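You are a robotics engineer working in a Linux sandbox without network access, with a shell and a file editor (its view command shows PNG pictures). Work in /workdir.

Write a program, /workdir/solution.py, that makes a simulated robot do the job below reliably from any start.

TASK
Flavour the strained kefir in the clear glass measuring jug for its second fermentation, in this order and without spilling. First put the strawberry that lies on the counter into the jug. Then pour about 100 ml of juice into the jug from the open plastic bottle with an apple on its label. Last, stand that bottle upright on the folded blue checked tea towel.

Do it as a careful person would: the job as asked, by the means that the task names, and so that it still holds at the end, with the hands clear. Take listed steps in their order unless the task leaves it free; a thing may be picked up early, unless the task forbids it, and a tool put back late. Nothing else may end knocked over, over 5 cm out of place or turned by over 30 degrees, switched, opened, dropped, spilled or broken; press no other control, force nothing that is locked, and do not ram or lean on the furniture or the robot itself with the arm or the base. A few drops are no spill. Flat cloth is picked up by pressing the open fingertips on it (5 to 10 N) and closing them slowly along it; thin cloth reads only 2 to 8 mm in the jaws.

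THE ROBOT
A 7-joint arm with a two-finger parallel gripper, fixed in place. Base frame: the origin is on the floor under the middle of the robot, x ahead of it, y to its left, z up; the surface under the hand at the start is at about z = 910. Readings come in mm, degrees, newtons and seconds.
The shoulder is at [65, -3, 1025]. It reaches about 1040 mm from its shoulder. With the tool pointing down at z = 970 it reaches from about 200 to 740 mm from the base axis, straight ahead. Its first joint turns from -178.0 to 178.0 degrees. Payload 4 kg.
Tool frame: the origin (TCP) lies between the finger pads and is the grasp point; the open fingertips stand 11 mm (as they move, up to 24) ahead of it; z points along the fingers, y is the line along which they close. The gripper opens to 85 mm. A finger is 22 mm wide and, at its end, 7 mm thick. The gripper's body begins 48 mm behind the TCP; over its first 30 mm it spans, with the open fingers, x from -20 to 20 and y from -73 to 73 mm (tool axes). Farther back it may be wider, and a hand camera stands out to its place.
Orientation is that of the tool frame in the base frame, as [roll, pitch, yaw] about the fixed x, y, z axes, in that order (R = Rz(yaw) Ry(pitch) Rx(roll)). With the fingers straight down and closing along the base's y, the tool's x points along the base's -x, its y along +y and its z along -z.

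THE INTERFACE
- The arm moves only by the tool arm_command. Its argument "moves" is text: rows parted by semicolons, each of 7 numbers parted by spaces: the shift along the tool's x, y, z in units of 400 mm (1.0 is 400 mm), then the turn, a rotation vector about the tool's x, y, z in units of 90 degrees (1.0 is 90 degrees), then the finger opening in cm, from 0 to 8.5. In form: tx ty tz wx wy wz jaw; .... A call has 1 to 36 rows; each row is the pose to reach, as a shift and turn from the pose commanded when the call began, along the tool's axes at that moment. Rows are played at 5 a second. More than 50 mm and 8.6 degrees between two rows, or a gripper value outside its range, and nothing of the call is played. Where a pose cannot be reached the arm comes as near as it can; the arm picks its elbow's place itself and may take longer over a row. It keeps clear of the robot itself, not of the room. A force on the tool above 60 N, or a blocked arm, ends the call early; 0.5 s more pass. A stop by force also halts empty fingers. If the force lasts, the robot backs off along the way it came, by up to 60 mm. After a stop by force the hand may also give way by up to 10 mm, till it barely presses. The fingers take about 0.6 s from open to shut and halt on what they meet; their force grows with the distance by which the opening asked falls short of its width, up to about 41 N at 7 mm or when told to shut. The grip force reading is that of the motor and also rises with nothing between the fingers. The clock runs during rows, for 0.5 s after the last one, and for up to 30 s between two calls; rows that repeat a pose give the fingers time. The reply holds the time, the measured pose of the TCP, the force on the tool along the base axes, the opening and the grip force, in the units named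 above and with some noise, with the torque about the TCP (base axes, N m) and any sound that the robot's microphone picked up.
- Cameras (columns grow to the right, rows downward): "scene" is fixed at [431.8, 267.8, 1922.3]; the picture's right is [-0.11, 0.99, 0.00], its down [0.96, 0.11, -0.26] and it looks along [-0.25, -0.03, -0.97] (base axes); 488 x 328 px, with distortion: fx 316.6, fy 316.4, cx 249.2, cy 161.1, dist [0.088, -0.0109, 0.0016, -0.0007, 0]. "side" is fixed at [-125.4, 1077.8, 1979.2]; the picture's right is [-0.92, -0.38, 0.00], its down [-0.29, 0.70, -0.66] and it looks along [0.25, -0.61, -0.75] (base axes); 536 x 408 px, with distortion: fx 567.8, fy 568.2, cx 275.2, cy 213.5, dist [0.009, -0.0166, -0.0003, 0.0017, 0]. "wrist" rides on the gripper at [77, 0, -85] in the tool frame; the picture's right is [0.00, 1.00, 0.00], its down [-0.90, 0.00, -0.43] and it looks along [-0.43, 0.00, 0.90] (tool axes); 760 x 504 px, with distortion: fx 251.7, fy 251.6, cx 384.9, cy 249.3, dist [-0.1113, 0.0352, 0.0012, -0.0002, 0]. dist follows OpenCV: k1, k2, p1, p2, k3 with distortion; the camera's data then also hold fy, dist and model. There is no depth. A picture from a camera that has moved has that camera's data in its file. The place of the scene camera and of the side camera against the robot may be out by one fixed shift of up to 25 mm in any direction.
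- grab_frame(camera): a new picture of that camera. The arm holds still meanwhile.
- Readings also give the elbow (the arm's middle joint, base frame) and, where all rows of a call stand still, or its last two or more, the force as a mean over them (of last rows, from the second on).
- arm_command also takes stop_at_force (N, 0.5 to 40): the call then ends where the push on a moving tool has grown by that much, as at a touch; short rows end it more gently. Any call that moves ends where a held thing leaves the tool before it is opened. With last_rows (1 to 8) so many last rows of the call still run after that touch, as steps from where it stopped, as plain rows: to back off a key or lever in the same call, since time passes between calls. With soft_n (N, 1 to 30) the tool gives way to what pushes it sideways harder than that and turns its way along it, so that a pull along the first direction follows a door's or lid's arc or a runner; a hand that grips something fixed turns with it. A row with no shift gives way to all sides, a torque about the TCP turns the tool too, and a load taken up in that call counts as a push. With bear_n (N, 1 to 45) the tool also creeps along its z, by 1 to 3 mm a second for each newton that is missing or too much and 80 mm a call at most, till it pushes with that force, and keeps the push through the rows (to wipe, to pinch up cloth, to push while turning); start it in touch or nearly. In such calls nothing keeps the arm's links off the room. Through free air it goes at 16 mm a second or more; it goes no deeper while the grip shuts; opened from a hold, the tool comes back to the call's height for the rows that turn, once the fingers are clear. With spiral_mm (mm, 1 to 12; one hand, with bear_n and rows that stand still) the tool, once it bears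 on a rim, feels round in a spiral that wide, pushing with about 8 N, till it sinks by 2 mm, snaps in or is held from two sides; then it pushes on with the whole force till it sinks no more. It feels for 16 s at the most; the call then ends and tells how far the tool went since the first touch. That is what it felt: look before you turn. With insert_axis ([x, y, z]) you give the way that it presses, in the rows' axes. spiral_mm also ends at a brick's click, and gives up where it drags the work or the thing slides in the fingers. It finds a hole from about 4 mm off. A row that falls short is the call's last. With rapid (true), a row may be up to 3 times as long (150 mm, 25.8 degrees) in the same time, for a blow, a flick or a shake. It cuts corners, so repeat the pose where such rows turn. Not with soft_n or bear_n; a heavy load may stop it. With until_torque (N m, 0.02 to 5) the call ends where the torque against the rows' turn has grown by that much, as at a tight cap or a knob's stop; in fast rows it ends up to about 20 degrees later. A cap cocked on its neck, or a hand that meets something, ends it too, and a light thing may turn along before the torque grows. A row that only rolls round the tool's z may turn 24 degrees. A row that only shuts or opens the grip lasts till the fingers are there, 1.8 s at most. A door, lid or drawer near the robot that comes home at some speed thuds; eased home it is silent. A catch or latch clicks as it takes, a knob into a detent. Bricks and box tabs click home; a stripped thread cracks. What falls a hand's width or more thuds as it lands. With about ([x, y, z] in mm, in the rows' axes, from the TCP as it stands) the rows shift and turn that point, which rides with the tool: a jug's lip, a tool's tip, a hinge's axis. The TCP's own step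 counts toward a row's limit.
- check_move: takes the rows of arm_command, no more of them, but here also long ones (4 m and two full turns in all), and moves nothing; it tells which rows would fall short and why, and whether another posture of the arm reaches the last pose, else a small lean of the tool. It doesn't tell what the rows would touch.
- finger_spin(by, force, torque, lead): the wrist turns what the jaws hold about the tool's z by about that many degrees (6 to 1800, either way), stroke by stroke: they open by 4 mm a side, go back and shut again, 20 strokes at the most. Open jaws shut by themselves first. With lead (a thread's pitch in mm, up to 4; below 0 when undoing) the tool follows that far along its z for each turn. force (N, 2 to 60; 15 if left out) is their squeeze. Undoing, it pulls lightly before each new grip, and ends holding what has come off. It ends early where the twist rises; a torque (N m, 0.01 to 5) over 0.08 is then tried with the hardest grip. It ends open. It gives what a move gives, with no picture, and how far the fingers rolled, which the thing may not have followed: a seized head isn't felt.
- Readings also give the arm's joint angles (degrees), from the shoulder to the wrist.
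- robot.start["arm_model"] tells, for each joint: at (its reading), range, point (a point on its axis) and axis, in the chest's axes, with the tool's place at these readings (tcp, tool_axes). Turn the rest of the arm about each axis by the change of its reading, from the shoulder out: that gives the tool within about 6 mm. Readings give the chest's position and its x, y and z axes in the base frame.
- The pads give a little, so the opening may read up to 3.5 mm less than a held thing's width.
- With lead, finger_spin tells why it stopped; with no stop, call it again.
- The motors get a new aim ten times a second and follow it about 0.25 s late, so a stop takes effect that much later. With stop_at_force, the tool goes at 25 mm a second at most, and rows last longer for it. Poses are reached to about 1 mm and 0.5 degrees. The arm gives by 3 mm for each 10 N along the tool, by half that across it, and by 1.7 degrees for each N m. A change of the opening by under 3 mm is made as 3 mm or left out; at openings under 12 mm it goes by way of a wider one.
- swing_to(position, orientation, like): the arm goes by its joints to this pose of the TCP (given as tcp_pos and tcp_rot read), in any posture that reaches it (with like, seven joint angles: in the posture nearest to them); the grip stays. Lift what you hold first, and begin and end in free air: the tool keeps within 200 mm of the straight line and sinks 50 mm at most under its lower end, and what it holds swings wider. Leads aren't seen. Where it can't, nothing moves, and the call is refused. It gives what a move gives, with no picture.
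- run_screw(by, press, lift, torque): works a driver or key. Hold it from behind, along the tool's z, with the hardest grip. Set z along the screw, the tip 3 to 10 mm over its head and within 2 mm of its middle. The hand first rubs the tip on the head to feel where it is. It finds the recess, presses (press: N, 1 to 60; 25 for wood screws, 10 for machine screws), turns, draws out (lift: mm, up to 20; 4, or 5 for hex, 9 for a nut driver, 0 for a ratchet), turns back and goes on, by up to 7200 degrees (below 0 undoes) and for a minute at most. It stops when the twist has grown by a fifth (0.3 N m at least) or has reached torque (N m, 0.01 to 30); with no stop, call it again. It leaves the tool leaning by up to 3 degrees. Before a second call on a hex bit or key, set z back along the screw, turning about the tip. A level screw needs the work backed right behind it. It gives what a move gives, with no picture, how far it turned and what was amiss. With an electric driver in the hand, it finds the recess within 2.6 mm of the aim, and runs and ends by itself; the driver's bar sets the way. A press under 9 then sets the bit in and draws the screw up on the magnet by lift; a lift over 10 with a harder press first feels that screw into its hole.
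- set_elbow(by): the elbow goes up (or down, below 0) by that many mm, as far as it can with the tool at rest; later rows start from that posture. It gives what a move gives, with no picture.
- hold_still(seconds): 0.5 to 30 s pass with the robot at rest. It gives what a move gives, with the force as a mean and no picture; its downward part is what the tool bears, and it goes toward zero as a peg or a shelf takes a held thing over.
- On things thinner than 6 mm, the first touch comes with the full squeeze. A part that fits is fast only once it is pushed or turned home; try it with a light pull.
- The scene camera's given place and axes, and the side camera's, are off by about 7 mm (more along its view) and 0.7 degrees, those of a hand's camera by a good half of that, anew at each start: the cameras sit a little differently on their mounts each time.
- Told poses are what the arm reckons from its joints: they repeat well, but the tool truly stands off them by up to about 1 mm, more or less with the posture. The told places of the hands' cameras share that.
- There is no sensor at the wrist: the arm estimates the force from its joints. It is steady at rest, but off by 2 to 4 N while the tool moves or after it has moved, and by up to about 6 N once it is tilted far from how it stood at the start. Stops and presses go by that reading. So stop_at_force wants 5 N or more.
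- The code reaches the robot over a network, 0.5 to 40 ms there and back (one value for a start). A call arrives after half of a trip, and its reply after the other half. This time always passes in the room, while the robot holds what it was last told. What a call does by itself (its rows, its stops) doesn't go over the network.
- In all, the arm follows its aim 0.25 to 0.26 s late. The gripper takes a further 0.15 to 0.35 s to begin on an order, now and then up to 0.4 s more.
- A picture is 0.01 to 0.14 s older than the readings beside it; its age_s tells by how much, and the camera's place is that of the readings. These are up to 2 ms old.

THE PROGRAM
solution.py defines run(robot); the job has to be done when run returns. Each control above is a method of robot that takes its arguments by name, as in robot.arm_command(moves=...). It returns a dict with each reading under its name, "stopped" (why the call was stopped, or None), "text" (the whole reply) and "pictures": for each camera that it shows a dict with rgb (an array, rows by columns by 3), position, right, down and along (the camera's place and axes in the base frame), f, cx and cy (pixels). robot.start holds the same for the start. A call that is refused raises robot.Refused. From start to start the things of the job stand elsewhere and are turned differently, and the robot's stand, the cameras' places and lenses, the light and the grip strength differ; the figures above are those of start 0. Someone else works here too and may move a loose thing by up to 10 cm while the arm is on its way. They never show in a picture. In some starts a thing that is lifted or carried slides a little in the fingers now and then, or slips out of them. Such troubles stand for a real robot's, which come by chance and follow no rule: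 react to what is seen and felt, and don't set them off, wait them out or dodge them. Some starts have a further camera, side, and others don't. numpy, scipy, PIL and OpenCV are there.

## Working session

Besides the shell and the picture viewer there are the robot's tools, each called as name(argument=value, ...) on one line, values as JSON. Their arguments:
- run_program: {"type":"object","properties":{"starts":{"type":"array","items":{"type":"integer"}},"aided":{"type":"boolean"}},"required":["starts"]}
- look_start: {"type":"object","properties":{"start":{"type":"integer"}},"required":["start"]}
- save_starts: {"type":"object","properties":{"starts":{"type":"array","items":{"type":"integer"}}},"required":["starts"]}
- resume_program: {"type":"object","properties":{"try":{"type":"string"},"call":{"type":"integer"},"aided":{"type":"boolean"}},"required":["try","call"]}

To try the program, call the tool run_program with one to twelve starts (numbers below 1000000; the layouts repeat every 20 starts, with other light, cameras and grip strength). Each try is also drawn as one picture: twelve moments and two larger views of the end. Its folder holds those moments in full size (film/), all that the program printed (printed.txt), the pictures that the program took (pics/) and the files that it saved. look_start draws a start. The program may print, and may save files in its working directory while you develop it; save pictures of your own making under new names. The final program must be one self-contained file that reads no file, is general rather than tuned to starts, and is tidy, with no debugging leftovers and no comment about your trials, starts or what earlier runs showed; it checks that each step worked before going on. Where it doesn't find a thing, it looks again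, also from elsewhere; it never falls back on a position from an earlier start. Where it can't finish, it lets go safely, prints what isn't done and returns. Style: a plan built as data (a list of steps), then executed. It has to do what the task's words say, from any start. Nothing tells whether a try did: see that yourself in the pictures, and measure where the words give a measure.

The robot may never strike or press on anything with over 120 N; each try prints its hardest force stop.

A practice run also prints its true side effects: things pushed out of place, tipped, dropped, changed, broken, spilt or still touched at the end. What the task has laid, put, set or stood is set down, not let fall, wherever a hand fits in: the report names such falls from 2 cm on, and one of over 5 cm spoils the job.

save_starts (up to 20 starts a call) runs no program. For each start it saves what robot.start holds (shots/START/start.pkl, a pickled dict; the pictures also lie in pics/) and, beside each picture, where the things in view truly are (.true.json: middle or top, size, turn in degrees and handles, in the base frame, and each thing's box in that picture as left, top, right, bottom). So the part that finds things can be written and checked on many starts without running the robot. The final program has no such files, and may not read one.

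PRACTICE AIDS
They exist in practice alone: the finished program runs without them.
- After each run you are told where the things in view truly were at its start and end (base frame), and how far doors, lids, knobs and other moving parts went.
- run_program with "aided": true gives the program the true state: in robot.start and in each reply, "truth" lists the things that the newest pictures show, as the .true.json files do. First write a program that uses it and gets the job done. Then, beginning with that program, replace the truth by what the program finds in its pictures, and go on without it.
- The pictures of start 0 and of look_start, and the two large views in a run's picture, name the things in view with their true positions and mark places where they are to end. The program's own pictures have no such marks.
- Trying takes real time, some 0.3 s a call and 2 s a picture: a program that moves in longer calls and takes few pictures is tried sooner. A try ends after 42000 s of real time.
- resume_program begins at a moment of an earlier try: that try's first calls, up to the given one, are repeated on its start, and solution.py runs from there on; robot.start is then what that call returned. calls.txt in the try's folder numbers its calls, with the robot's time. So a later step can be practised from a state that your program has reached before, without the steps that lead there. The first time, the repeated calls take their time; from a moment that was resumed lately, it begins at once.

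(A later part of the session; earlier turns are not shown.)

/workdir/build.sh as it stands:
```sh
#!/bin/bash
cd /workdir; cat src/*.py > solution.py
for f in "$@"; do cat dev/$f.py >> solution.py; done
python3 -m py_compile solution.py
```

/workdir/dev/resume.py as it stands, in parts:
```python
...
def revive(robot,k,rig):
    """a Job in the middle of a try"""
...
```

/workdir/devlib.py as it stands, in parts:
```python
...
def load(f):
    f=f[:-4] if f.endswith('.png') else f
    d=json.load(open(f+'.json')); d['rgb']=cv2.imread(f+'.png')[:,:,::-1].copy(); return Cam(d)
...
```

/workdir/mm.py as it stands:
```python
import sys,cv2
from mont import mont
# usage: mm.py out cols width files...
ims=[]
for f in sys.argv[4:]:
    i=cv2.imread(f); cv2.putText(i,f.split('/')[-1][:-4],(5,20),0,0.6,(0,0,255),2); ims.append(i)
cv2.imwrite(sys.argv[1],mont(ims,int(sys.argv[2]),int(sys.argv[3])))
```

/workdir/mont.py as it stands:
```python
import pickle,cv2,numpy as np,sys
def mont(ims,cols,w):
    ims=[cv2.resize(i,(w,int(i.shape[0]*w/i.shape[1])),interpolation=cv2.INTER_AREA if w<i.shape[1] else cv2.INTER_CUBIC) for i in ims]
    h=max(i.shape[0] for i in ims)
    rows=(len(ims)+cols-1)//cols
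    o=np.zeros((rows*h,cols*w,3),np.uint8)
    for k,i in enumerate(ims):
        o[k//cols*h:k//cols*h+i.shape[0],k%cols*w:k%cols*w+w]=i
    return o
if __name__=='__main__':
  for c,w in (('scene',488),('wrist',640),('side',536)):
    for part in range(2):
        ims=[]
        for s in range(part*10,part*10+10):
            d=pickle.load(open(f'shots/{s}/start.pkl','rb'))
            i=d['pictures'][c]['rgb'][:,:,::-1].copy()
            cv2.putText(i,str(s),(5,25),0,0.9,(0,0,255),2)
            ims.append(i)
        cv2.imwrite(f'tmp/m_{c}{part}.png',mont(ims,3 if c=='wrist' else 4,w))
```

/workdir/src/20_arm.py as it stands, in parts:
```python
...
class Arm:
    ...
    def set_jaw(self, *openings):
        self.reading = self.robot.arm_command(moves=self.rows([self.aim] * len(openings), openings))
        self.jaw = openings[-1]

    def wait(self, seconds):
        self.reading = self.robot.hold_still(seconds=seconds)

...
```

```bash
cd /workdir && for k in 1 16 8; do grep -E "pick_berry|put_berry" runs/014_start$k/printed.txt | grep -vE "swing|PIC" | sed -E 's/ q \[[^]]*\]//; s/_run_code//' | cut -c1-130; echo; done; grep -h -A0 -E "set_jaw" runs/010_start*/printed.txt | sed -E 's/ q \[[^]]*\]//' | cut -c1-170 | head -40
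```

```text
12 arm_c set_jaw/pick_berry/ t 22.8 [353.6, -246.0, 1291.9] F [-0.5, 1.54, 0.56] w 56.0 0.2
18 arm_c approach/pick_berry/ t 33.5 [600.6, 176.2, 1036.6] F [0.4, -0.5, -0.2] w 56.0 0.0
20 arm_c approach/pick_berry/ t 35.1 [601.7, 176.9, 986.9] F [-0.8, 0.3, 0.2] w 56.0 0.1
22 arm_c approach/pick_berry/ t 36.7 [601.0, 176.8, 937.1] F [-0.7, 0.7, 0.5] w 56.0 0.0
23 arm_c set_jaw/pick_berry/ t 38.0 [601.0, 176.8, 937.1] F [-0.55, 0.75, 0.45] w 39.2 0.0
24 arm_c set_jaw/pick_berry/ t 39.4 [601.0, 176.7, 937.1] F [-0.56, 0.78, 0.45] w 37.1 0.0
25 arm_c set_jaw/pick_berry/ t 41.1 [601.0, 176.7, 937.2] F [-0.56, 0.76, 0.46] w 36.5 0.0
26 arm_c set_jaw/pick_berry/ t 42.4 [601.0, 176.7, 937.2] F [-0.58, 0.76, 0.45] w 34.4 0.2
27 arm_c set_jaw/pick_berry/ t 43.8 [601.0, 176.7, 937.2] F [-0.59, 0.75, 0.48] w 33.3 0.2
28 arm_c set_jaw/pick_berry/ t 45.1 [601.1, 176.6, 937.2] F [-0.59, 0.72, 0.47] w 32.3 1.0
29 arm_c set_jaw/pick_berry/ t 46.4 [601.1, 176.7, 937.3] F [-0.59, 0.7, 0.55] w 31.7 3.7
30 arm_c leave/pick_berry/ t 48.5 [601.5, 176.9, 1037.1] F [-1.4, 0.5, -1.8] w 31.7 4.4
32 arm_c approach/put_berry/ t 51.3 [410.0, 239.3, 1093.6] F [0.0, 0.6, -1.1] w 31.7 3.4
34 arm_c approach/put_berry/ t 52.9 [406.8, 242.6, 1038.7] F [-1.0, -0.4, 0.5] w 31.7 4.2
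36 arm_c approach/put_berry/ t 54.7 [407.1, 241.5, 978.3] F [-0.9, -0.7, 0.7] w 31.7 3.7
37 arm_c set_jaw/put_berry/ t 55.6 [407.1, 241.5, 978.3] F [-0.92, -0.7, 0.78] w 36.8 0.1
38 arm_c leave/put_berry/ t 57.7 [406.7, 240.8, 1094.4] F [-0.7, 0.9, -1.8] w 36.8 0.0

15 arm_c set_jaw/pick_berry/ t 30.0 [353.6, -246.1, 1291.6] F [0.81, -1.81, -0.88] w 56.1 0.1
20 arm_c approach/pick_berry/ t 38.6 [313.8, 247.5, 1036.7] F [-0.46, -0.43, -0.81] w 56.1 0.2
22 arm_c approach/pick_berry/ t 40.2 [313.6, 247.6, 987.2] F [-0.3, 1.3, 0.1] w 56.1 0.1
24 arm_c approach/pick_berry/ t 41.8 [313.4, 247.4, 936.6] F [-2.1, -1.6, -3.5] w 56.1 0.1
25 arm_c set_jaw/pick_berry/ t 43.1 [313.3, 247.3, 936.5] F [-2.07, -1.69, -3.44] w 39.3 0.1
26 arm_c set_jaw/pick_berry/ t 44.6 [313.3, 247.3, 936.6] F [-2.09, -1.69, -3.44] w 38.0 0.0
27 arm_c set_jaw/pick_berry/ t 46.0 [313.3, 247.3, 936.6] F [-2.07, -1.69, -3.46] w 35.3 0.1
28 arm_c set_jaw/pick_berry/ t 47.4 [313.3, 247.3, 936.6] F [-2.07, -1.67, -3.45] w 35.3 0.1
29 arm_c set_jaw/pick_berry/ t 48.8 [313.3, 247.3, 936.6] F [-2.1, -1.69, -3.32] w 32.7 1.3
30 arm_c set_jaw/pick_berry/ t 50.6 [313.3, 247.4, 936.7] F [-2.08, -1.66, -3.27] w 32.7 1.9
31 arm_c set_jaw/pick_berry/ t 51.9 [313.3, 247.4, 936.8] F [-2.08, -1.66, -3.2] w 32.0 4.7
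32 arm_c leave/pick_berry/ t 54.0 [313.2, 246.7, 1037.1] F [0.4, 0.5, -0.8] w 32.0 4.2
34 arm_c approach/put_berry/ t 57.5 [502.8, 284.2, 1094.0] F [-2.0, -0.1, 0.8] w 32.0 4.3
36 arm_c approach/put_berry/ t 59.1 [507.3, 286.9, 1039.3] F [-0.5, 0.3, -1.4] w 32.0 4.0
38 arm_c approach/put_berry/ t 61.0 [505.5, 286.2, 979.0] F [-0.1, -1.6, -1.9] w 32.0 4.3
39 arm_c set_jaw/put_berry/ t 61.9 [505.4, 286.3, 979.1] F [-0.05, -1.59, -1.88] w 37.3 0.0
40 arm_c leave/put_berry/ t 64.0 [505.6, 286.9, 1093.9] F [0.8, 1.0, -2.1] w 37.3 0.1

11 arm_c set_jaw/pick_berry/ t 20.5 [239.8, 337.0, 1291.7] F [1.22, -3.0, -0.72] w 55.9 0.1
16 arm_c approach/pick_berry/ t 30.5 [558.4, -414.4, 1025.5] F [-1.11, -0.65, -0.18] w 55.9 0.1
18 arm_c approach/pick_berry/ t 32.1 [558.2, -415.2, 974.7] F [-1.3, -2.8, -1.2] w 56.2 0.1
20 arm_c approach/pick_berry/ t 33.8 [544.3, -442.1, 934.4] F [-0.9, -0.2, -2.5] w 55.9 0.2
21 arm_c set_jaw/pick_berry/ t 35.1 [544.7, -441.5, 934.7] F [-0.73, -0.32, -2.37] w 39.1 0.1
22 arm_c set_jaw/pick_berry/ t 36.5 [544.7, -441.5, 934.8] F [-1.01, -0.16, -2.23] w 37.2 0.0
23 arm_c set_jaw/pick_berry/ t 38.0 [544.7, -441.4, 934.8] F [-1.02, -0.15, -2.2] w 36.5 0.1
24 arm_c set_jaw/pick_berry/ t 39.4 [544.8, -441.4, 934.9] F [-1.06, -0.52, -2.15] w 34.6 0.2
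25 arm_c set_jaw/pick_berry/ t 40.8 [544.8, -441.4, 935.1] F [-0.87, -1.05, -2.25] w 33.1 0.3
26 arm_c set_jaw/pick_berry/ t 42.4 [544.8, -441.2, 935.1] F [-0.67, -1.43, -1.36] w 32.3 2.3
27 arm_c leave/pick_berry/ t 44.5 [557.7, -414.7, 1025.6] F [-0.5, -2.0, -3.4] w 32.3 2.5
29 arm_c approach/put_berry/ t 48.2 [511.5, -156.7, 1093.8] F [-1.67, -2.26, -1.5] w 31.9 2.6
31 arm_c approach/put_berry/ t 49.8 [512.2, -156.5, 1038.9] F [-1.4, -0.2, -0.4] w 31.9 1.3
33 arm_c approach/put_berry/ t 51.6 [512.0, -156.8, 979.0] F [-0.1, -1.4, -1.2] w 31.9 2.1
34 arm_c set_jaw/put_berry/ t 52.5 [512.0, -156.8, 979.0] F [-0.16, -1.38, -1.09] w 38.8 0.0
35 arm_c leave/put_berry/ t 54.7 [511.9, -157.1, 1094.1] F [-0.8, -2.5, 0.1] w 38.8 0.0

11 arm_c ['set_jaw', 'pick_berry', '<module>'] t 16.4 [353.5, -246.8, 1291.7] F [-0.19, 3.16, -2.39] w 56.4 0.1
--
24 arm_c ['set_jaw', 'pick_berry', '<module>'] t 33.5 [395.1, 105.6, 936.5] F [-1.57, -0.11, 0.29] w 39.3 0.1
25 arm_c ['set_jaw', 'pick_berry', '<module>'] t 34.7 [395.1, 105.6, 936.6] F [-1.56, -0.11, 0.3] w 37.2 0.2
26 arm_c ['set_jaw', 'pick_berry', '<module>'] t 36.3 [395.1, 105.7, 936.6] F [-1.54, -0.11, 0.3] w 36.0 0.0
27 arm_c ['set_jaw', 'pick_berry', '<module>'] t 37.4 [395.1, 105.6, 936.6] F [-1.55, -0.1, 0.3] w 34.5 0.0
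28 arm_c ['set_jaw', 'pick_berry', '<module>'] t 38.8 [395.1, 105.6, 936.6] F [-1.57, -0.08, 0.34] w 33.3 1.3
29 arm_c ['set_jaw', 'pick_berry', '<module>'] t 40.9 [395.1, 105.6, 936.8] F [-1.54, -0.11, 0.48] w 32.4 2.7
--
39 arm_c ['set_jaw', 'drop_berry', '<module>'] t 53.3 [326.1, 377.6, 978.8] F [-0.18, 0.96, 1.12] w 38.7 0.0
--
43 arm_c ['set_jaw', 'drop_berry', '<module>'] t 57.8 [325.9, 378.1, 1083.8] F [-1.65, 0.65, 0.01] w 85.2 0.0
--
62 arm_c ['set_jaw', 'grasp_bottle', '<module>'] t 85.5 [477.2, 190.7, 1032.0] F [-4.99, 1.96, -0.75] w 67.5 29.7
--
137 arm_c ['set_jaw', 'stand_bottle', '<module>'] t 178.4 [89.5, 549.1, 1058.7] F [-3.81, 0.24, 1.74] w 85.2 0.0
--
15 arm_c ['set_jaw', 'pick_berry', '<module>'] t 25.3 [353.0, -245.9, 1291.5] F [-0.7, -1.79, -1.5] w 56.1 0.1
--
26 arm_c ['set_jaw', 'pick_berry', '<module>'] t 37.2 [312.5, 245.9, 937.0] F [-1.18, -1.11, -0.6] w 39.3 0.1
27 arm_c ['set_jaw', 'pick_berry', '<module>'] t 38.7 [312.5, 245.9, 937.0] F [-1.2, -1.11, -0.59] w 37.3 0.1
28 arm_c ['set_jaw', 'pick_berry', '<module>'] t 40.2 [312.5, 245.9, 937.0] F [-1.23, -1.15, -0.6] w 36.3 0.0
29 arm_c ['set_jaw', 'pick_berry', '<module>'] t 41.1 [312.5, 245.9, 937.0] F [-1.24, -1.14, -0.61] w 36.3 0.1
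30 arm_c ['set_jaw', 'pick_berry', '<module>'] t 42.5 [312.5, 245.9, 937.0] F [-1.22, -1.18, -0.6] w 33.7 0.6
31 arm_c ['set_jaw', 'pick_berry', '<module>'] t 44.5 [312.5, 245.8, 937.4] F [-1.28, -1.22, -0.34] w 32.3 0.0 stopped in row 2: the held thing left the tool; the command
32 arm_c ['set_jaw', 'pick_berry', '<module>'] t 45.5 [312.6, 245.9, 937.5] F [-1.27, -1.11, -0.65] w 31.4 0.0
33 arm_c ['set_jaw', 'pick_berry', '<module>'] t 46.9 [312.6, 245.8, 937.6] F [-1.26, -1.21, -0.41] w 30.0 2.8
--
41 arm_c ['set_jaw', 'drop_berry', '<module>'] t 56.0 [507.3, 286.9, 978.4] F [-0.55, -0.94, -3.23] w 35.3 0.0
--
45 arm_c ['set_jaw', 'drop_berry', '<module>'] t 60.5 [507.0, 287.1, 1084.0] F [-1.22, -0.33, -2.3] w 85.1 0.0
--
64 arm_c ['set_jaw', 'grasp_bottle', '<module>'] t 88.2 [551.3, 119.7, 1032.1] F [-2.89, -0.77, 0.36] w 68.6 15.6
--
130 arm_c ['set_jaw', 'stand_bottle', '<module>'] t 170.7 [237.1, 349.3, 1050.4] F [-2.55, -0.48, -0.19] w 85.1 0.0
--
11 arm_c ['set_jaw', 'pick_berry', '<module>'] t 15.2 [240.1, 338.1, 1291.4] F [2.51, -3.2, 0.24] w 55.9 0.1
--
22 arm_c ['set_jaw', 'pick_berry', '<module>'] t 27.8 [546.7, -440.8, 934.6] F [-0.07, -3.04, -0.82] w 39.1 0.1
23 arm_c ['set_jaw', 'pick_berry', '<module>'] t 29.2 [546.7, -440.7, 934.7] F [0.15, -3.27, -1.1] w 37.2 0.1
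```

```bash
cd /workdir && sed -n '18,26p' runs/014_start1/calls.txt | cut -c1-200; sed -n '50,62p' runs/014_start9/calls.txt | cut -c1-260; python3 - <<'E'
import json
L=json.load(open('/workdir/runs/014_start9/log.json'))
for i,l in enumerate(L[:30]): print(i,l['n'],l['who'][:2],{k:v for k,v in l['truth']['strawberry'].items() if k!='name'})
E
python3 mm.py tmp/a.png 3 600 $(ls runs/014_start9/pics/*wrist.png | sed -n '8p;11p;14p;17p;20p;26p')
```

```text
18 33.5 s arm_command
19 33.5 s grab_frame
20 35.1 s arm_command
21 35.1 s grab_frame
22 36.7 s arm_command
23 38.0 s arm_command
24 39.4 s arm_command
25 41.1 s arm_command
26 42.4 s arm_command
50 71.9 s grab_frame
51 73.5 s arm_command
52 73.5 s grab_frame
53 75.0 s arm_command
54 76.3 s arm_command
55 77.3 s arm_command
56 78.7 s arm_command
57 79.6 s arm_command
58 81.0 s arm_command
59 81.9 s arm_command
60 83.3 s arm_command
61 84.0 s arm_command
62 85.1 s arm_command
0 4 ['survey', '_run_code'] {'centre': [716.0, 134.0, 925.0], 'size': [39.0, 34.0, 29.0], 'yaw': -141.0, 'tilt': 0, 'foot_top_z': [910.0, 939.0]}
1 6 ['survey', '_run_code'] {'centre': [716.0, 134.0, 925.0], 'size': [39.0, 34.0, 29.0], 'yaw': -141.0, 'tilt': 0, 'foot_top_z': [910.0, 939.0]}
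2 8 ['survey', '_run_code'] {'centre': [716.0, 134.0, 925.0], 'size': [39.0, 34.0, 29.0], 'yaw': -141.0, 'tilt': 0, 'foot_top_z': [910.0, 939.0]}
3 10 ['survey', '_run_code'] {'centre': [716.0, 134.0, 925.0], 'size': [39.0, 34.0, 29.0], 'yaw': -141.0, 'tilt': 0, 'foot_top_z': [910.0, 939.0]}
4 14 ['locate', 'pick_berry'] {'centre': [716.0, 134.0, 925.0], 'size': [39.0, 34.0, 29.0], 'yaw': -141.0, 'tilt': 0, 'foot_top_z': [910.0, 939.0]}
5 17 ['approach', 'pick_berry'] {'centre': [716.0, 134.0, 925.0], 'size': [39.0, 34.0, 29.0], 'yaw': -141.0, 'tilt': 0, 'foot_top_z': [910.0, 939.0]}
6 19 ['approach', 'pick_berry'] {'centre': [716.0, 134.0, 925.0], 'size': [39.0, 34.0, 29.0], 'yaw': -141.0, 'tilt': 0, 'foot_top_z': [910.0, 939.0]}
7 30 ['locate', 'pick_berry'] {'centre': [715.0, 134.0, 925.0], 'size': [39.0, 34.0, 29.0], 'yaw': -129.0, 'tilt': 0, 'foot_top_z': [910.0, 939.0]}
8 33 ['approach', 'pick_berry'] {'centre': [715.0, 134.0, 925.0], 'size': [39.0, 34.0, 29.0], 'yaw': -129.0, 'tilt': 0, 'foot_top_z': [910.0, 939.0]}
9 35 ['approach', 'pick_berry'] {'centre': [715.0, 134.0, 925.0], 'size': [39.0, 34.0, 29.0], 'yaw': -129.0, 'tilt': 0, 'foot_top_z': [910.0, 939.0]}
10 47 ['locate', 'pick_berry'] {'centre': [690.0, 38.0, 920.0], 'size': [39.0, 34.0, 29.0], 'yaw': 73.0, 'tilt': 123, 'foot_top_z': [890.0, 950.0]}
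11 50 ['approach', 'pick_berry'] {'centre': [690.0, 38.0, 920.0], 'size': [39.0, 34.0, 29.0], 'yaw': 73.0, 'tilt': 123, 'foot_top_z': [890.0, 950.0]}
12 52 ['approach', 'pick_berry'] {'centre': [690.0, 38.0, 920.0], 'size': [39.0, 34.0, 29.0], 'yaw': 73.0, 'tilt': 123, 'foot_top_z': [890.0, 950.0]}
13 66 ['locate', 'pick_berry'] {'centre': [691.0, 38.0, 920.0], 'size': [39.0, 34.0, 29.0], 'yaw': 73.0, 'tilt': 124, 'foot_top_z': [890.0, 950.0]}
14 70 ['approach', 'pick_berry'] {'centre': [691.0, 38.0, 920.0], 'size': [39.0, 34.0, 29.0], 'yaw': 73.0, 'tilt': 124, 'foot_top_z': [890.0, 950.0]}
15 72 ['approach', 'pick_berry'] {'centre': [691.0, 38.0, 920.0], 'size': [39.0, 34.0, 29.0], 'yaw': 73.0, 'tilt': 124, 'foot_top_z': [890.0, 950.0]}
16 88 ['locate', 'pick_berry'] {'centre': [691.0, 38.0, 920.0], 'size': [39.0, 34.0, 29.0], 'yaw': 73.0, 'tilt': 125, 'foot_top_z': [890.0, 949.0]}
17 92 ['approach', 'pick_berry'] {'centre': [691.0, 38.0, 920.0], 'size': [39.0, 34.0, 29.0], 'yaw': 73.0, 'tilt': 125, 'foot_top_z': [890.0, 949.0]}
18 94 ['approach', 'pick_berry'] {'centre': [691.0, 38.0, 920.0], 'size': [39.0, 34.0, 29.0], 'yaw': 73.0, 'tilt': 125, 'foot_top_z': [890.0, 949.0]}
19 111 ['locate', 'pick_berry'] {'centre': [691.0, 38.0, 920.0], 'size': [39.0, 34.0, 29.0], 'yaw': 74.0, 'tilt': 125, 'foot_top_z': [890.0, 949.0]}
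20 115 ['approach', 'pick_berry'] {'centre': [691.0, 38.0, 920.0], 'size': [39.0, 34.0, 29.0], 'yaw': 74.0, 'tilt': 125, 'foot_top_z': [890.0, 949.0]}
21 117 ['approach', 'pick_berry'] {'centre': [691.0, 38.0, 920.0], 'size': [39.0, 34.0, 29.0], 'yaw': 74.0, 'tilt': 125, 'foot_top_z': [890.0, 949.0]}
22 135 ['locate', 'pick_berry'] {'centre': [691.0, 37.0, 920.0], 'size': [39.0, 34.0, 29.0], 'yaw': 74.0, 'tilt': 126, 'foot_top_z': [890.0, 949.0]}
23 139 ['approach', 'pick_berry'] {'centre': [691.0, 37.0, 920.0], 'size': [39.0, 34.0, 29.0], 'yaw': 74.0, 'tilt': 126, 'foot_top_z': [890.0, 949.0]}
24 141 ['approach', 'pick_berry'] {'centre': [691.0, 37.0, 920.0], 'size': [39.0, 34.0, 29.0], 'yaw': 74.0, 'tilt': 126, 'foot_top_z': [890.0, 949.0]}
25 160 ['approach', 'put_berry'] {'centre': [532.0, 310.0, 1077.0], 'size': [39.0, 34.0, 29.0], 'yaw': 72.0, 'tilt': 119, 'foot_top_z': [1047.0, 1107.0]}
26 162 ['approach', 'put_berry'] {'centre': [528.0, 316.0, 1022.0], 'size': [39.0, 34.0, 29.0], 'yaw': 72.0, 'tilt': 119, 'foot_top_z': [992.0, 1052.0]}
27 166 ['put_berry', '_run_code'] {'centre': [529.0, 308.0, 941.0], 'size': [39.0, 34.0, 29.0], 'yaw': 70.0, 'tilt': 164, 'foot_top_z': [921.0, 961.0]}
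28 171 ['locate', 'take_bottle'] {'centre': [529.0, 308.0, 941.0], 'size': [39.0, 34.0, 29.0], 'yaw': 70.0, 'tilt': 164, 'foot_top_z': [921.0, 961.0]}
29 177 ['approach', 'take_bottle'] {'centre': [529.0, 308.0, 941.0], 'size': [39.0, 34.0, 29.0], 'yaw': 70.0, 'tilt': 164, 'foot_top_z': [921.0, 961.0]}
```

View /workdir/tmp/a.png

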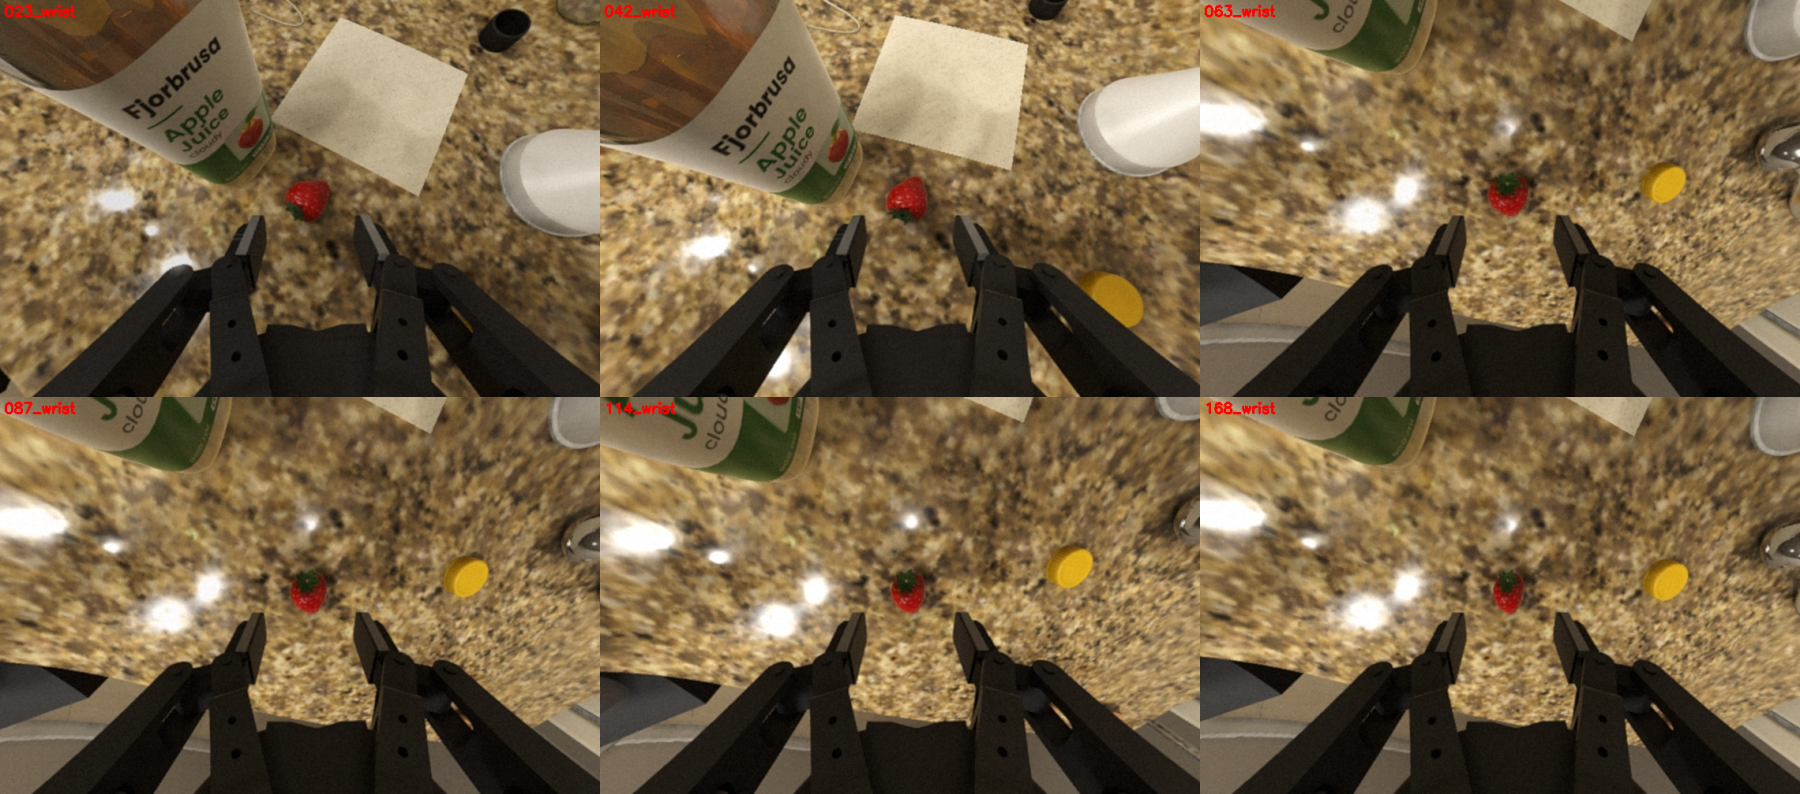

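```bash
cd /workdir && cat > dev/e2.py <<'E'
def _run(robot):
    job=revive(robot,9,([0,0,0],[0,0,0],[.161,.362])); arm=job.arm
    for x in (34,33,32,31.5,31,30.5,30,29.5,29,28,27):
        arm.set_jaw(42); print('ASK',x); arm.set_jaw(x); arm.wait(0.5)
        if arm.reading['grip_force']>12: arm.wait(1); arm.wait(1); break
E
./build.sh spy resume e2
```

```text
(no output)
```

resume_program(try="014_start9", call=53, aided=true)

```text
start 9: the program ran to its end; ended at 109 s after 33 calls; force stops 0; side effects: strawberry is still touched; picture: runs/015_start9/film.png
truly, at the start (base frame, mm): strawberry middle [716.0, 134.0, 925.0], turned -141.0 degrees; glass measuring jug middle [546.0, 322.0, 958.0], turned 15.0 degrees; apple juice bottle middle [646.0, 189.0, 1026.0], turned 49.0 degrees; folded tea towel middle [328.0, 419.0, 918.0], turned 108.0 degrees
truly, at the end (base frame, mm): strawberry middle [691.0, 38.0, 920.0], turned 71.0 degrees; glass measuring jug middle [546.0, 322.0, 958.0], turned 15.0 degrees; apple juice bottle middle [646.0, 189.0, 1026.0], turned 49.0 degrees; folded tea towel middle [328.0, 419.0, 918.0], turned 108.0 degrees; lid middle [849.0, 0.0, 917.0], turned -45.0 degrees; muslin jar cover middle [792.0, 240.0, 910.0], its own corners [[681.0, 217.0, 910.0], [815.0, 130.0, 910.0], [903.0, 264.0, 910.0], [768.0, 351.0, 910.0]], 100% lying open; white plastic funnel middle [955.0, 134.0, 962.0], turned -45.0 degrees; spoon middle [1011.0, -49.0, 919.0], turned 127.0 degrees; cotton string middle [719.0, 402.0, 911.0]; black bottle cap middle [944.0, 308.0, 918.0], turned -45.0 degrees; wooden spoon middle [863.0, -269.0, 918.0], turned -45.0 degrees; right middle cupboard door middle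 [550.0, -14.0, 515.0], turned to 0.0 degrees (shut 0.0, open 108.0)
truly, parts that move: right middle cupboard door turns from 0 (shut) to 108 (open) degrees: 0 at the start, 0 to 0 on the way, 0 at the end
```

resume_program(try="014_start1", call=22, aided=true)

```text
start 1: the program ran to its end; ended at 59 s after 20 calls; force stops 0; side effects: strawberry broken; picture: runs/016_start1/film.png
truly, at the start (base frame, mm): strawberry middle [600.0, 177.0, 925.0], turned 17.0 degrees; glass measuring jug middle [412.0, 259.0, 958.0], turned 77.0 degrees; apple juice bottle middle [604.0, -57.0, 1026.0], turned 8.0 degrees; folded tea towel middle [202.0, 540.0, 918.0], turned 85.0 degrees
truly, at the end (base frame, mm): strawberry middle [600.0, 174.0, 925.0], turned 13.0 degrees; glass measuring jug middle [412.0, 259.0, 958.0], turned 77.0 degrees; apple juice bottle middle [604.0, -57.0, 1026.0], turned 8.0 degrees; folded tea towel middle [202.0, 540.0, 918.0], turned 85.0 degrees; muslin jar cover middle [757.0, 276.0, 910.0], its own corners [[646.0, 252.0, 910.0], [780.0, 165.0, 910.0], [867.0, 299.0, 910.0], [733.0, 386.0, 910.0]], 100% lying open; lid middle [813.0, 35.0, 917.0], turned -45.0 degrees; cotton string middle [684.0, 437.0, 911.0]; white plastic funnel middle [919.0, 170.0, 962.0], turned -45.0 degrees; black bottle cap middle [909.0, 343.0, 918.0], turned -45.0 degrees; spoon middle [976.0, -14.0, 919.0], turned 127.0 degrees
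```

```bash
cd /workdir; for d in runs/015* runs/016*; do echo $d; grep -vE "^ *$" $d/printed.txt | sed -E 's/ q \[[^]]*\]//; s/_run[a-z_/]*//g' | cut -c1-150; done
```

```text
runs/015_start9
1 arm_c set_jaw/ t 76.2 [690.3, 40.6, 937.0] F [0.9, 1.25, 0.4] w 42.3 0.0
ASK 34
2 arm_c set_jaw/ t 77.1 [690.3, 40.6, 937.0] F [0.91, 1.26, 0.41] w 34.5 0.2
3 hold_ wait/ t 78.1 [690.3, 40.6, 937.0] F [0.92, 1.26, 0.4] w 34.5 0.0
4 arm_c set_jaw/ t 79.0 [690.3, 40.6, 937.0] F [0.92, 1.25, 0.41] w 42.3 0.1
ASK 33
5 arm_c set_jaw/ t 80.1 [690.3, 40.6, 937.0] F [0.92, 1.27, 0.41] w 33.6 0.1
6 hold_ wait/ t 81.1 [690.3, 40.6, 937.0] F [0.91, 1.27, 0.42] w 33.6 0.0
7 arm_c set_jaw/ t 82.2 [690.3, 40.6, 937.0] F [0.92, 1.27, 0.43] w 42.3 0.0
ASK 32
8 arm_c set_jaw/ t 83.1 [690.3, 40.6, 937.0] F [0.9, 1.27, 0.42] w 32.4 0.1
9 hold_ wait/ t 84.1 [690.3, 40.6, 937.0] F [0.89, 1.27, 0.44] w 32.4 0.0
10 arm_c set_jaw/ t 85.0 [690.3, 40.6, 937.0] F [0.91, 1.25, 0.45] w 42.3 0.0
ASK 31.5
11 arm_c set_jaw/ t 86.1 [690.3, 40.6, 937.0] F [0.96, 1.24, 0.48] w 31.5 0.1
12 hold_ wait/ t 87.1 [690.3, 40.6, 937.0] F [1.0, 1.22, 0.51] w 31.5 0.7
13 arm_c set_jaw/ t 88.2 [690.3, 40.6, 937.0] F [0.94, 1.23, 0.49] w 42.3 0.1
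ASK 31
14 arm_c set_jaw/ t 89.3 [690.3, 40.6, 937.0] F [0.88, 1.25, 0.48] w 31.2 1.0
15 hold_ wait/ t 90.3 [690.3, 40.6, 937.0] F [0.86, 1.3, 0.49] w 31.2 1.3
16 arm_c set_jaw/ t 91.4 [690.3, 40.6, 937.0] F [0.9, 1.28, 0.45] w 42.0 0.0
ASK 30.5
17 arm_c set_jaw/ t 92.5 [690.3, 40.6, 937.2] F [0.93, 1.27, 0.52] w 30.3 4.4
18 hold_ wait/ t 93.5 [690.3, 40.6, 937.2] F [0.94, 1.29, 0.71] w 30.3 4.1
19 arm_c set_jaw/ t 94.7 [690.3, 40.6, 937.1] F [0.95, 1.29, 0.51] w 41.7 0.1
ASK 30
20 arm_c set_jaw/ t 95.8 [690.3, 40.6, 937.2] F [0.94, 1.29, 0.51] w 30.9 1.8
21 hold_ wait/ t 96.8 [690.3, 40.6, 937.2] F [0.98, 1.33, 0.61] w 30.9 2.1
22 arm_c set_jaw/ t 97.7 [690.3, 40.6, 937.2] F [0.95, 1.3, 0.5] w 42.3 0.0
ASK 29.5
23 arm_c set_jaw/ t 98.8 [690.3, 40.6, 937.3] F [0.89, 1.27, 0.57] w 30.9 2.8
24 hold_ wait/ t 99.8 [690.3, 40.6, 937.3] F [0.86, 1.28, 0.68] w 30.9 2.4
25 arm_c set_jaw/ t 100.7 [690.3, 40.6, 937.3] F [0.91, 1.28, 0.52] w 42.3 0.1
ASK 29
26 arm_c set_jaw/ t 101.6 [690.3, 40.6, 937.4] F [0.87, 1.27, 0.57] w 30.9 3.1
27 hold_ wait/ t 102.6 [690.3, 40.6, 937.4] F [0.86, 1.3, 0.73] w 30.9 3.3
28 arm_c set_jaw/ t 103.7 [690.3, 40.6, 937.3] F [0.92, 1.29, 0.55] w 42.0 0.1
ASK 28
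29 arm_c set_jaw/ t 104.8 [690.3, 40.6, 937.5] F [0.9, 1.28, 0.61] w 30.3 4.4
30 hold_ wait/ t 105.8 [690.3, 40.6, 937.5] F [0.89, 1.3, 0.76] w 30.3 4.7
31 arm_c set_jaw/ t 106.9 [690.4, 40.4, 936.4] F [0.15, 0.63, 0.29] w 42.3 0.1
ASK 27
32 arm_c set_jaw/ t 108.1 [690.0, 40.6, 937.5] F [-0.1, 0.94, 0.1] w 30.0 8.6
33 hold_ wait/ t 109.1 [690.1, 40.8, 937.5] F [-1.07, 1.22, -0.37] w 29.7 8.2
CPU 0.14963140399999997
runs/016_start1
1 arm_c set_jaw/ t 37.8 [601.0, 176.6, 937.0] F [-0.55, 0.72, 0.45] w 41.9 0.0
ASK 34
2 arm_c set_jaw/ t 38.9 [601.0, 176.7, 937.0] F [-0.56, 0.78, 0.46] w 33.9 0.0
3 hold_ wait/ t 39.9 [601.0, 176.7, 937.0] F [-0.56, 0.8, 0.48] w 33.9 0.1
4 arm_c set_jaw/ t 41.0 [601.0, 176.6, 937.0] F [-0.56, 0.77, 0.46] w 42.4 0.0
ASK 33
5 arm_c set_jaw/ t 42.1 [601.0, 176.7, 937.0] F [-0.58, 0.76, 0.46] w 33.3 0.1
6 hold_ wait/ t 43.1 [601.0, 176.7, 937.0] F [-0.58, 0.82, 0.5] w 33.3 0.3
7 arm_c set_jaw/ t 44.2 [601.0, 176.6, 937.0] F [-0.59, 0.75, 0.48] w 42.4 0.1
ASK 32
8 arm_c set_jaw/ t 45.3 [601.0, 176.6, 937.0] F [-0.6, 0.69, 0.49] w 32.8 0.5
9 hold_ wait/ t 46.3 [601.0, 176.6, 937.0] F [-0.58, 0.64, 0.55] w 32.8 0.5
10 arm_c set_jaw/ t 47.6 [601.0, 176.6, 937.0] F [-0.59, 0.67, 0.48] w 42.9 0.1
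ASK 31.5
11 arm_c set_jaw/ t 48.7 [601.0, 176.6, 937.1] F [-0.61, 0.68, 0.5] w 32.3 1.0
12 hold_ wait/ t 49.7 [601.0, 176.6, 937.1] F [-0.61, 0.66, 0.6] w 32.3 1.5
13 arm_c set_jaw/ t 50.9 [601.1, 176.6, 937.1] F [-0.62, 0.7, 0.49] w 41.9 0.1
ASK 31
14 arm_c set_jaw/ t 52.0 [601.1, 176.6, 937.2] F [-0.63, 0.68, 0.52] w 32.0 1.2
15 hold_ wait/ t 53.0 [601.1, 176.6, 937.2] F [-0.6, 0.66, 0.65] w 32.3 1.8
16 arm_c set_jaw/ t 54.0 [601.1, 176.6, 937.2] F [-0.63, 0.72, 0.52] w 41.9 0.1
ASK 30.5
17 arm_c set_jaw/ t 55.1 [601.1, 176.6, 937.3] F [-0.65, 0.66, 0.54] w 32.0 1.7
18 hold_ wait/ t 56.2 [601.1, 176.6, 937.5] F [-0.67, 0.68, 0.72] w 28.5 16.0
19 hold_ wait/ t 57.7 [601.1, 176.5, 937.3] F [-0.67, 0.67, 0.51] w 30.4 0.0
20 hold_ wait/ t 59.2 [601.1, 176.6, 937.3] F [-0.65, 0.67, 0.45] w 30.4 0.1
CPU 0.09331604799999998
```

```bash
cd /workdir && cat > dev/e2.py <<'E'
def _run(robot):
    job=revive(robot,9,([0,0,0],[0,0,0],[.161,.362])); arm=job.arm
    w0=33 if arm.aim[0,3]<650 else 31.5
    for d in (3,3.5,2.5,3,3.5,2.5,3,3.5,2.5,3,2,2,2,2,1.5,1.5,1.5,1.5):
        arm.set_jaw(44); arm.set_jaw(w0-d); out=[(arm.reading['gripper_width'],arm.reading['grip_force'])]
        for _ in range(3): arm.wait(0.5); out.append((arm.reading['gripper_width'],arm.reading['grip_force']))
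        print('ASK',w0-d,out)
        if max(f for w,f in out)>10: w0-=1.5
E
./build.sh spy resume e2
```

```text
(no output)
```

resume_program(try="014_start9", call=53, aided=true)

```text
start 9: the program ran to its end; ended at 170 s after 90 calls; force stops 0; side effects: strawberry broken; picture: runs/017_start9/film.png
truly, at the start (base frame, mm): strawberry middle [716.0, 134.0, 925.0], turned -141.0 degrees; glass measuring jug middle [546.0, 322.0, 958.0], turned 15.0 degrees; apple juice bottle middle [646.0, 189.0, 1026.0], turned 49.0 degrees; folded tea towel middle [328.0, 419.0, 918.0], turned 108.0 degrees
truly, at the end (base frame, mm): strawberry middle [691.0, 37.0, 920.0], turned 71.0 degrees; glass measuring jug middle [546.0, 322.0, 958.0], turned 15.0 degrees; apple juice bottle middle [646.0, 189.0, 1026.0], turned 49.0 degrees; folded tea towel middle [328.0, 419.0, 918.0], turned 108.0 degrees; lid middle [849.0, 0.0, 917.0], turned -45.0 degrees; muslin jar cover middle [792.0, 240.0, 910.0], its own corners [[681.0, 217.0, 910.0], [815.0, 130.0, 910.0], [903.0, 264.0, 910.0], [768.0, 351.0, 910.0]], 100% lying open; white plastic funnel middle [955.0, 134.0, 962.0], turned -45.0 degrees; spoon middle [1011.0, -49.0, 919.0], turned 127.0 degrees; cotton string middle [719.0, 402.0, 911.0]; black bottle cap middle [944.0, 308.0, 918.0], turned -45.0 degrees; wooden spoon middle [863.0, -269.0, 918.0], turned -45.0 degrees; right middle cupboard door middle [550.0, -14.0, 515.0], turned to 0.0 degrees (shut 0.0, open 108.0)
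truly, parts that move: right middle cupboard door turns from 0 (shut) to 108 (open) degrees: 0 at the start, 0 to 0 on the way, 0 at the end
```

resume_program(try="014_start1", call=22, aided=true)

```text
start 1: the program ran to its end; ended at 130 s after 90 calls; force stops 0; side effects: strawberry broken; picture: runs/018_start1/film.png
truly, at the start (base frame, mm): strawberry middle [600.0, 177.0, 925.0], turned 17.0 degrees; glass measuring jug middle [412.0, 259.0, 958.0], turned 77.0 degrees; apple juice bottle middle [604.0, -57.0, 1026.0], turned 8.0 degrees; folded tea towel middle [202.0, 540.0, 918.0], turned 85.0 degrees
truly, at the end (base frame, mm): strawberry middle [600.0, 174.0, 925.0], turned 13.0 degrees; glass measuring jug middle [412.0, 259.0, 958.0], turned 77.0 degrees; apple juice bottle middle [604.0, -57.0, 1026.0], turned 8.0 degrees; folded tea towel middle [202.0, 540.0, 918.0], turned 85.0 degrees; muslin jar cover middle [757.0, 276.0, 910.0], its own corners [[646.0, 252.0, 910.0], [780.0, 165.0, 910.0], [867.0, 299.0, 910.0], [733.0, 386.0, 910.0]], 100% lying open; lid middle [813.0, 35.0, 917.0], turned -45.0 degrees; cotton string middle [684.0, 437.0, 911.0]; white plastic funnel middle [919.0, 170.0, 962.0], turned -45.0 degrees; black bottle cap middle [909.0, 343.0, 918.0], turned -45.0 degrees; spoon middle [976.0, -14.0, 919.0], turned 127.0 degrees
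```

```bash
cd /workdir; for d in runs/017* runs/018*; do echo $d; grep -E "ASK|stopped" $d/printed.txt | cut -c1-150; done
```

```text
runs/017_start9
ASK 28.5 [(30.3, 4.7), (30.3, 4.1), (30.3, 4.4), (30.3, 4.4)]
ASK 28.0 [(30.0, 5.4), (30.3, 5.8), (30.3, 5.4), (30.3, 5.6)]
12 arm_c set_jaw/_run/_run_code t 88.7 [690.0, 40.5, 936.5] F [0.66, 1.26, 0.78] w 31.2 3.4 q [5, 44, 0, 63, 3, 66, 69] stopped in row 1: the held thi
ASK 29.0 [(31.2, 3.4), (39.3, 0.5), (29.1, 0.0), (29.1, 0.0)]
ASK 28.5 [(28.5, 1.1), (28.5, 0.7), (28.5, 1.0), (28.5, 0.7)]
ASK 28.0 [(28.8, 0.2), (28.8, 0.6), (28.8, 0.4), (28.8, 0.5)]
ASK 29.0 [(29.7, 0.0), (29.7, 0.0), (29.7, 0.0), (29.7, 0.1)]
ASK 28.5 [(28.8, 0.1), (28.8, 0.6), (28.8, 0.4), (28.8, 0.5)]
ASK 28.0 [(28.5, 1.0), (28.5, 1.3), (28.5, 1.2), (28.5, 0.9)]
ASK 29.0 [(29.1, 0.1), (29.1, 0.0), (29.1, 0.0), (29.1, 0.1)]
ASK 28.5 [(29.1, 0.1), (29.1, 0.1), (29.1, 0.1), (29.1, 0.0)]
ASK 29.5 [(30.0, 0.1), (30.0, 0.1), (30.0, 0.0), (30.0, 0.2)]
ASK 29.5 [(30.0, 0.0), (30.0, 0.0), (30.0, 0.0), (30.0, 0.0)]
ASK 29.5 [(30.0, 0.0), (30.0, 0.1), (30.0, 0.1), (30.0, 0.1)]
ASK 29.5 [(30.0, 0.1), (30.0, 0.0), (30.0, 0.0), (30.0, 0.0)]
ASK 30.0 [(30.0, 0.1), (30.0, 0.1), (30.0, 0.0), (30.0, 0.0)]
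ASK 30.0 [(30.0, 0.0), (30.0, 0.0), (30.0, 0.0), (30.0, 0.0)]
ASK 30.0 [(30.0, 0.2), (30.0, 0.1), (30.0, 0.1), (30.0, 0.0)]
ASK 30.0 [(30.0, 0.1), (30.0, 0.1), (30.0, 0.1), (30.0, 0.0)]
runs/018_start1
ASK 30 [(31.7, 2.8), (32.0, 2.6), (32.0, 2.7), (32.0, 2.5)]
ASK 29.5 [(31.7, 3.4), (31.7, 3.6), (31.7, 3.6), (31.7, 3.5)]
ASK 30.5 [(31.7, 8.2), (31.7, 0.6), (32.0, 1.0), (32.0, 2.1)]
ASK 30 [(31.2, 3.0), (31.2, 2.6), (31.2, 2.9), (31.2, 2.7)]
ASK 29.5 [(31.2, 2.4), (31.2, 2.7), (31.2, 2.3), (31.2, 2.8)]
ASK 30.5 [(31.7, 0.9), (31.7, 1.3), (31.7, 1.8), (31.7, 2.1)]
ASK 30 [(31.7, 2.1), (31.7, 2.1), (31.7, 2.0), (31.7, 1.6)]
ASK 29.5 [(30.4, 6.9), (31.2, 2.6), (31.2, 2.0), (31.2, 3.0)]
ASK 30.5 [(31.7, 1.5), (31.7, 1.3), (31.7, 1.4), (31.7, 1.6)]
ASK 30 [(29.1, 19.8), (29.6, 3.3), (29.6, 3.1), (29.6, 3.1)]
ASK 29.5 [(28.5, 19.6), (29.1, 0.0), (29.1, 0.0), (29.1, 0.0)]
ASK 28.0 [(28.5, 0.0), (28.5, 0.2), (28.5, 0.7), (28.5, 0.5)]
ASK 28.0 [(28.5, 0.4), (28.5, 0.3), (28.5, 0.4), (28.5, 0.1)]
ASK 28.0 [(28.5, 0.1), (28.5, 0.0), (28.5, 0.0), (28.5, 0.0)]
ASK 28.5 [(28.5, 0.0), (28.5, 0.1), (28.5, 0.1), (28.5, 0.0)]
ASK 28.5 [(28.5, 0.0), (28.5, 0.1), (28.5, 0.1), (28.5, 0.0)]
ASK 28.5 [(28.5, 0.1), (28.5, 0.1), (28.5, 0.1), (28.5, 0.0)]
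ASK 28.5 [(28.5, 0.1), (28.5, 0.1), (28.5, 0.0), (28.5, 0.1)]
```

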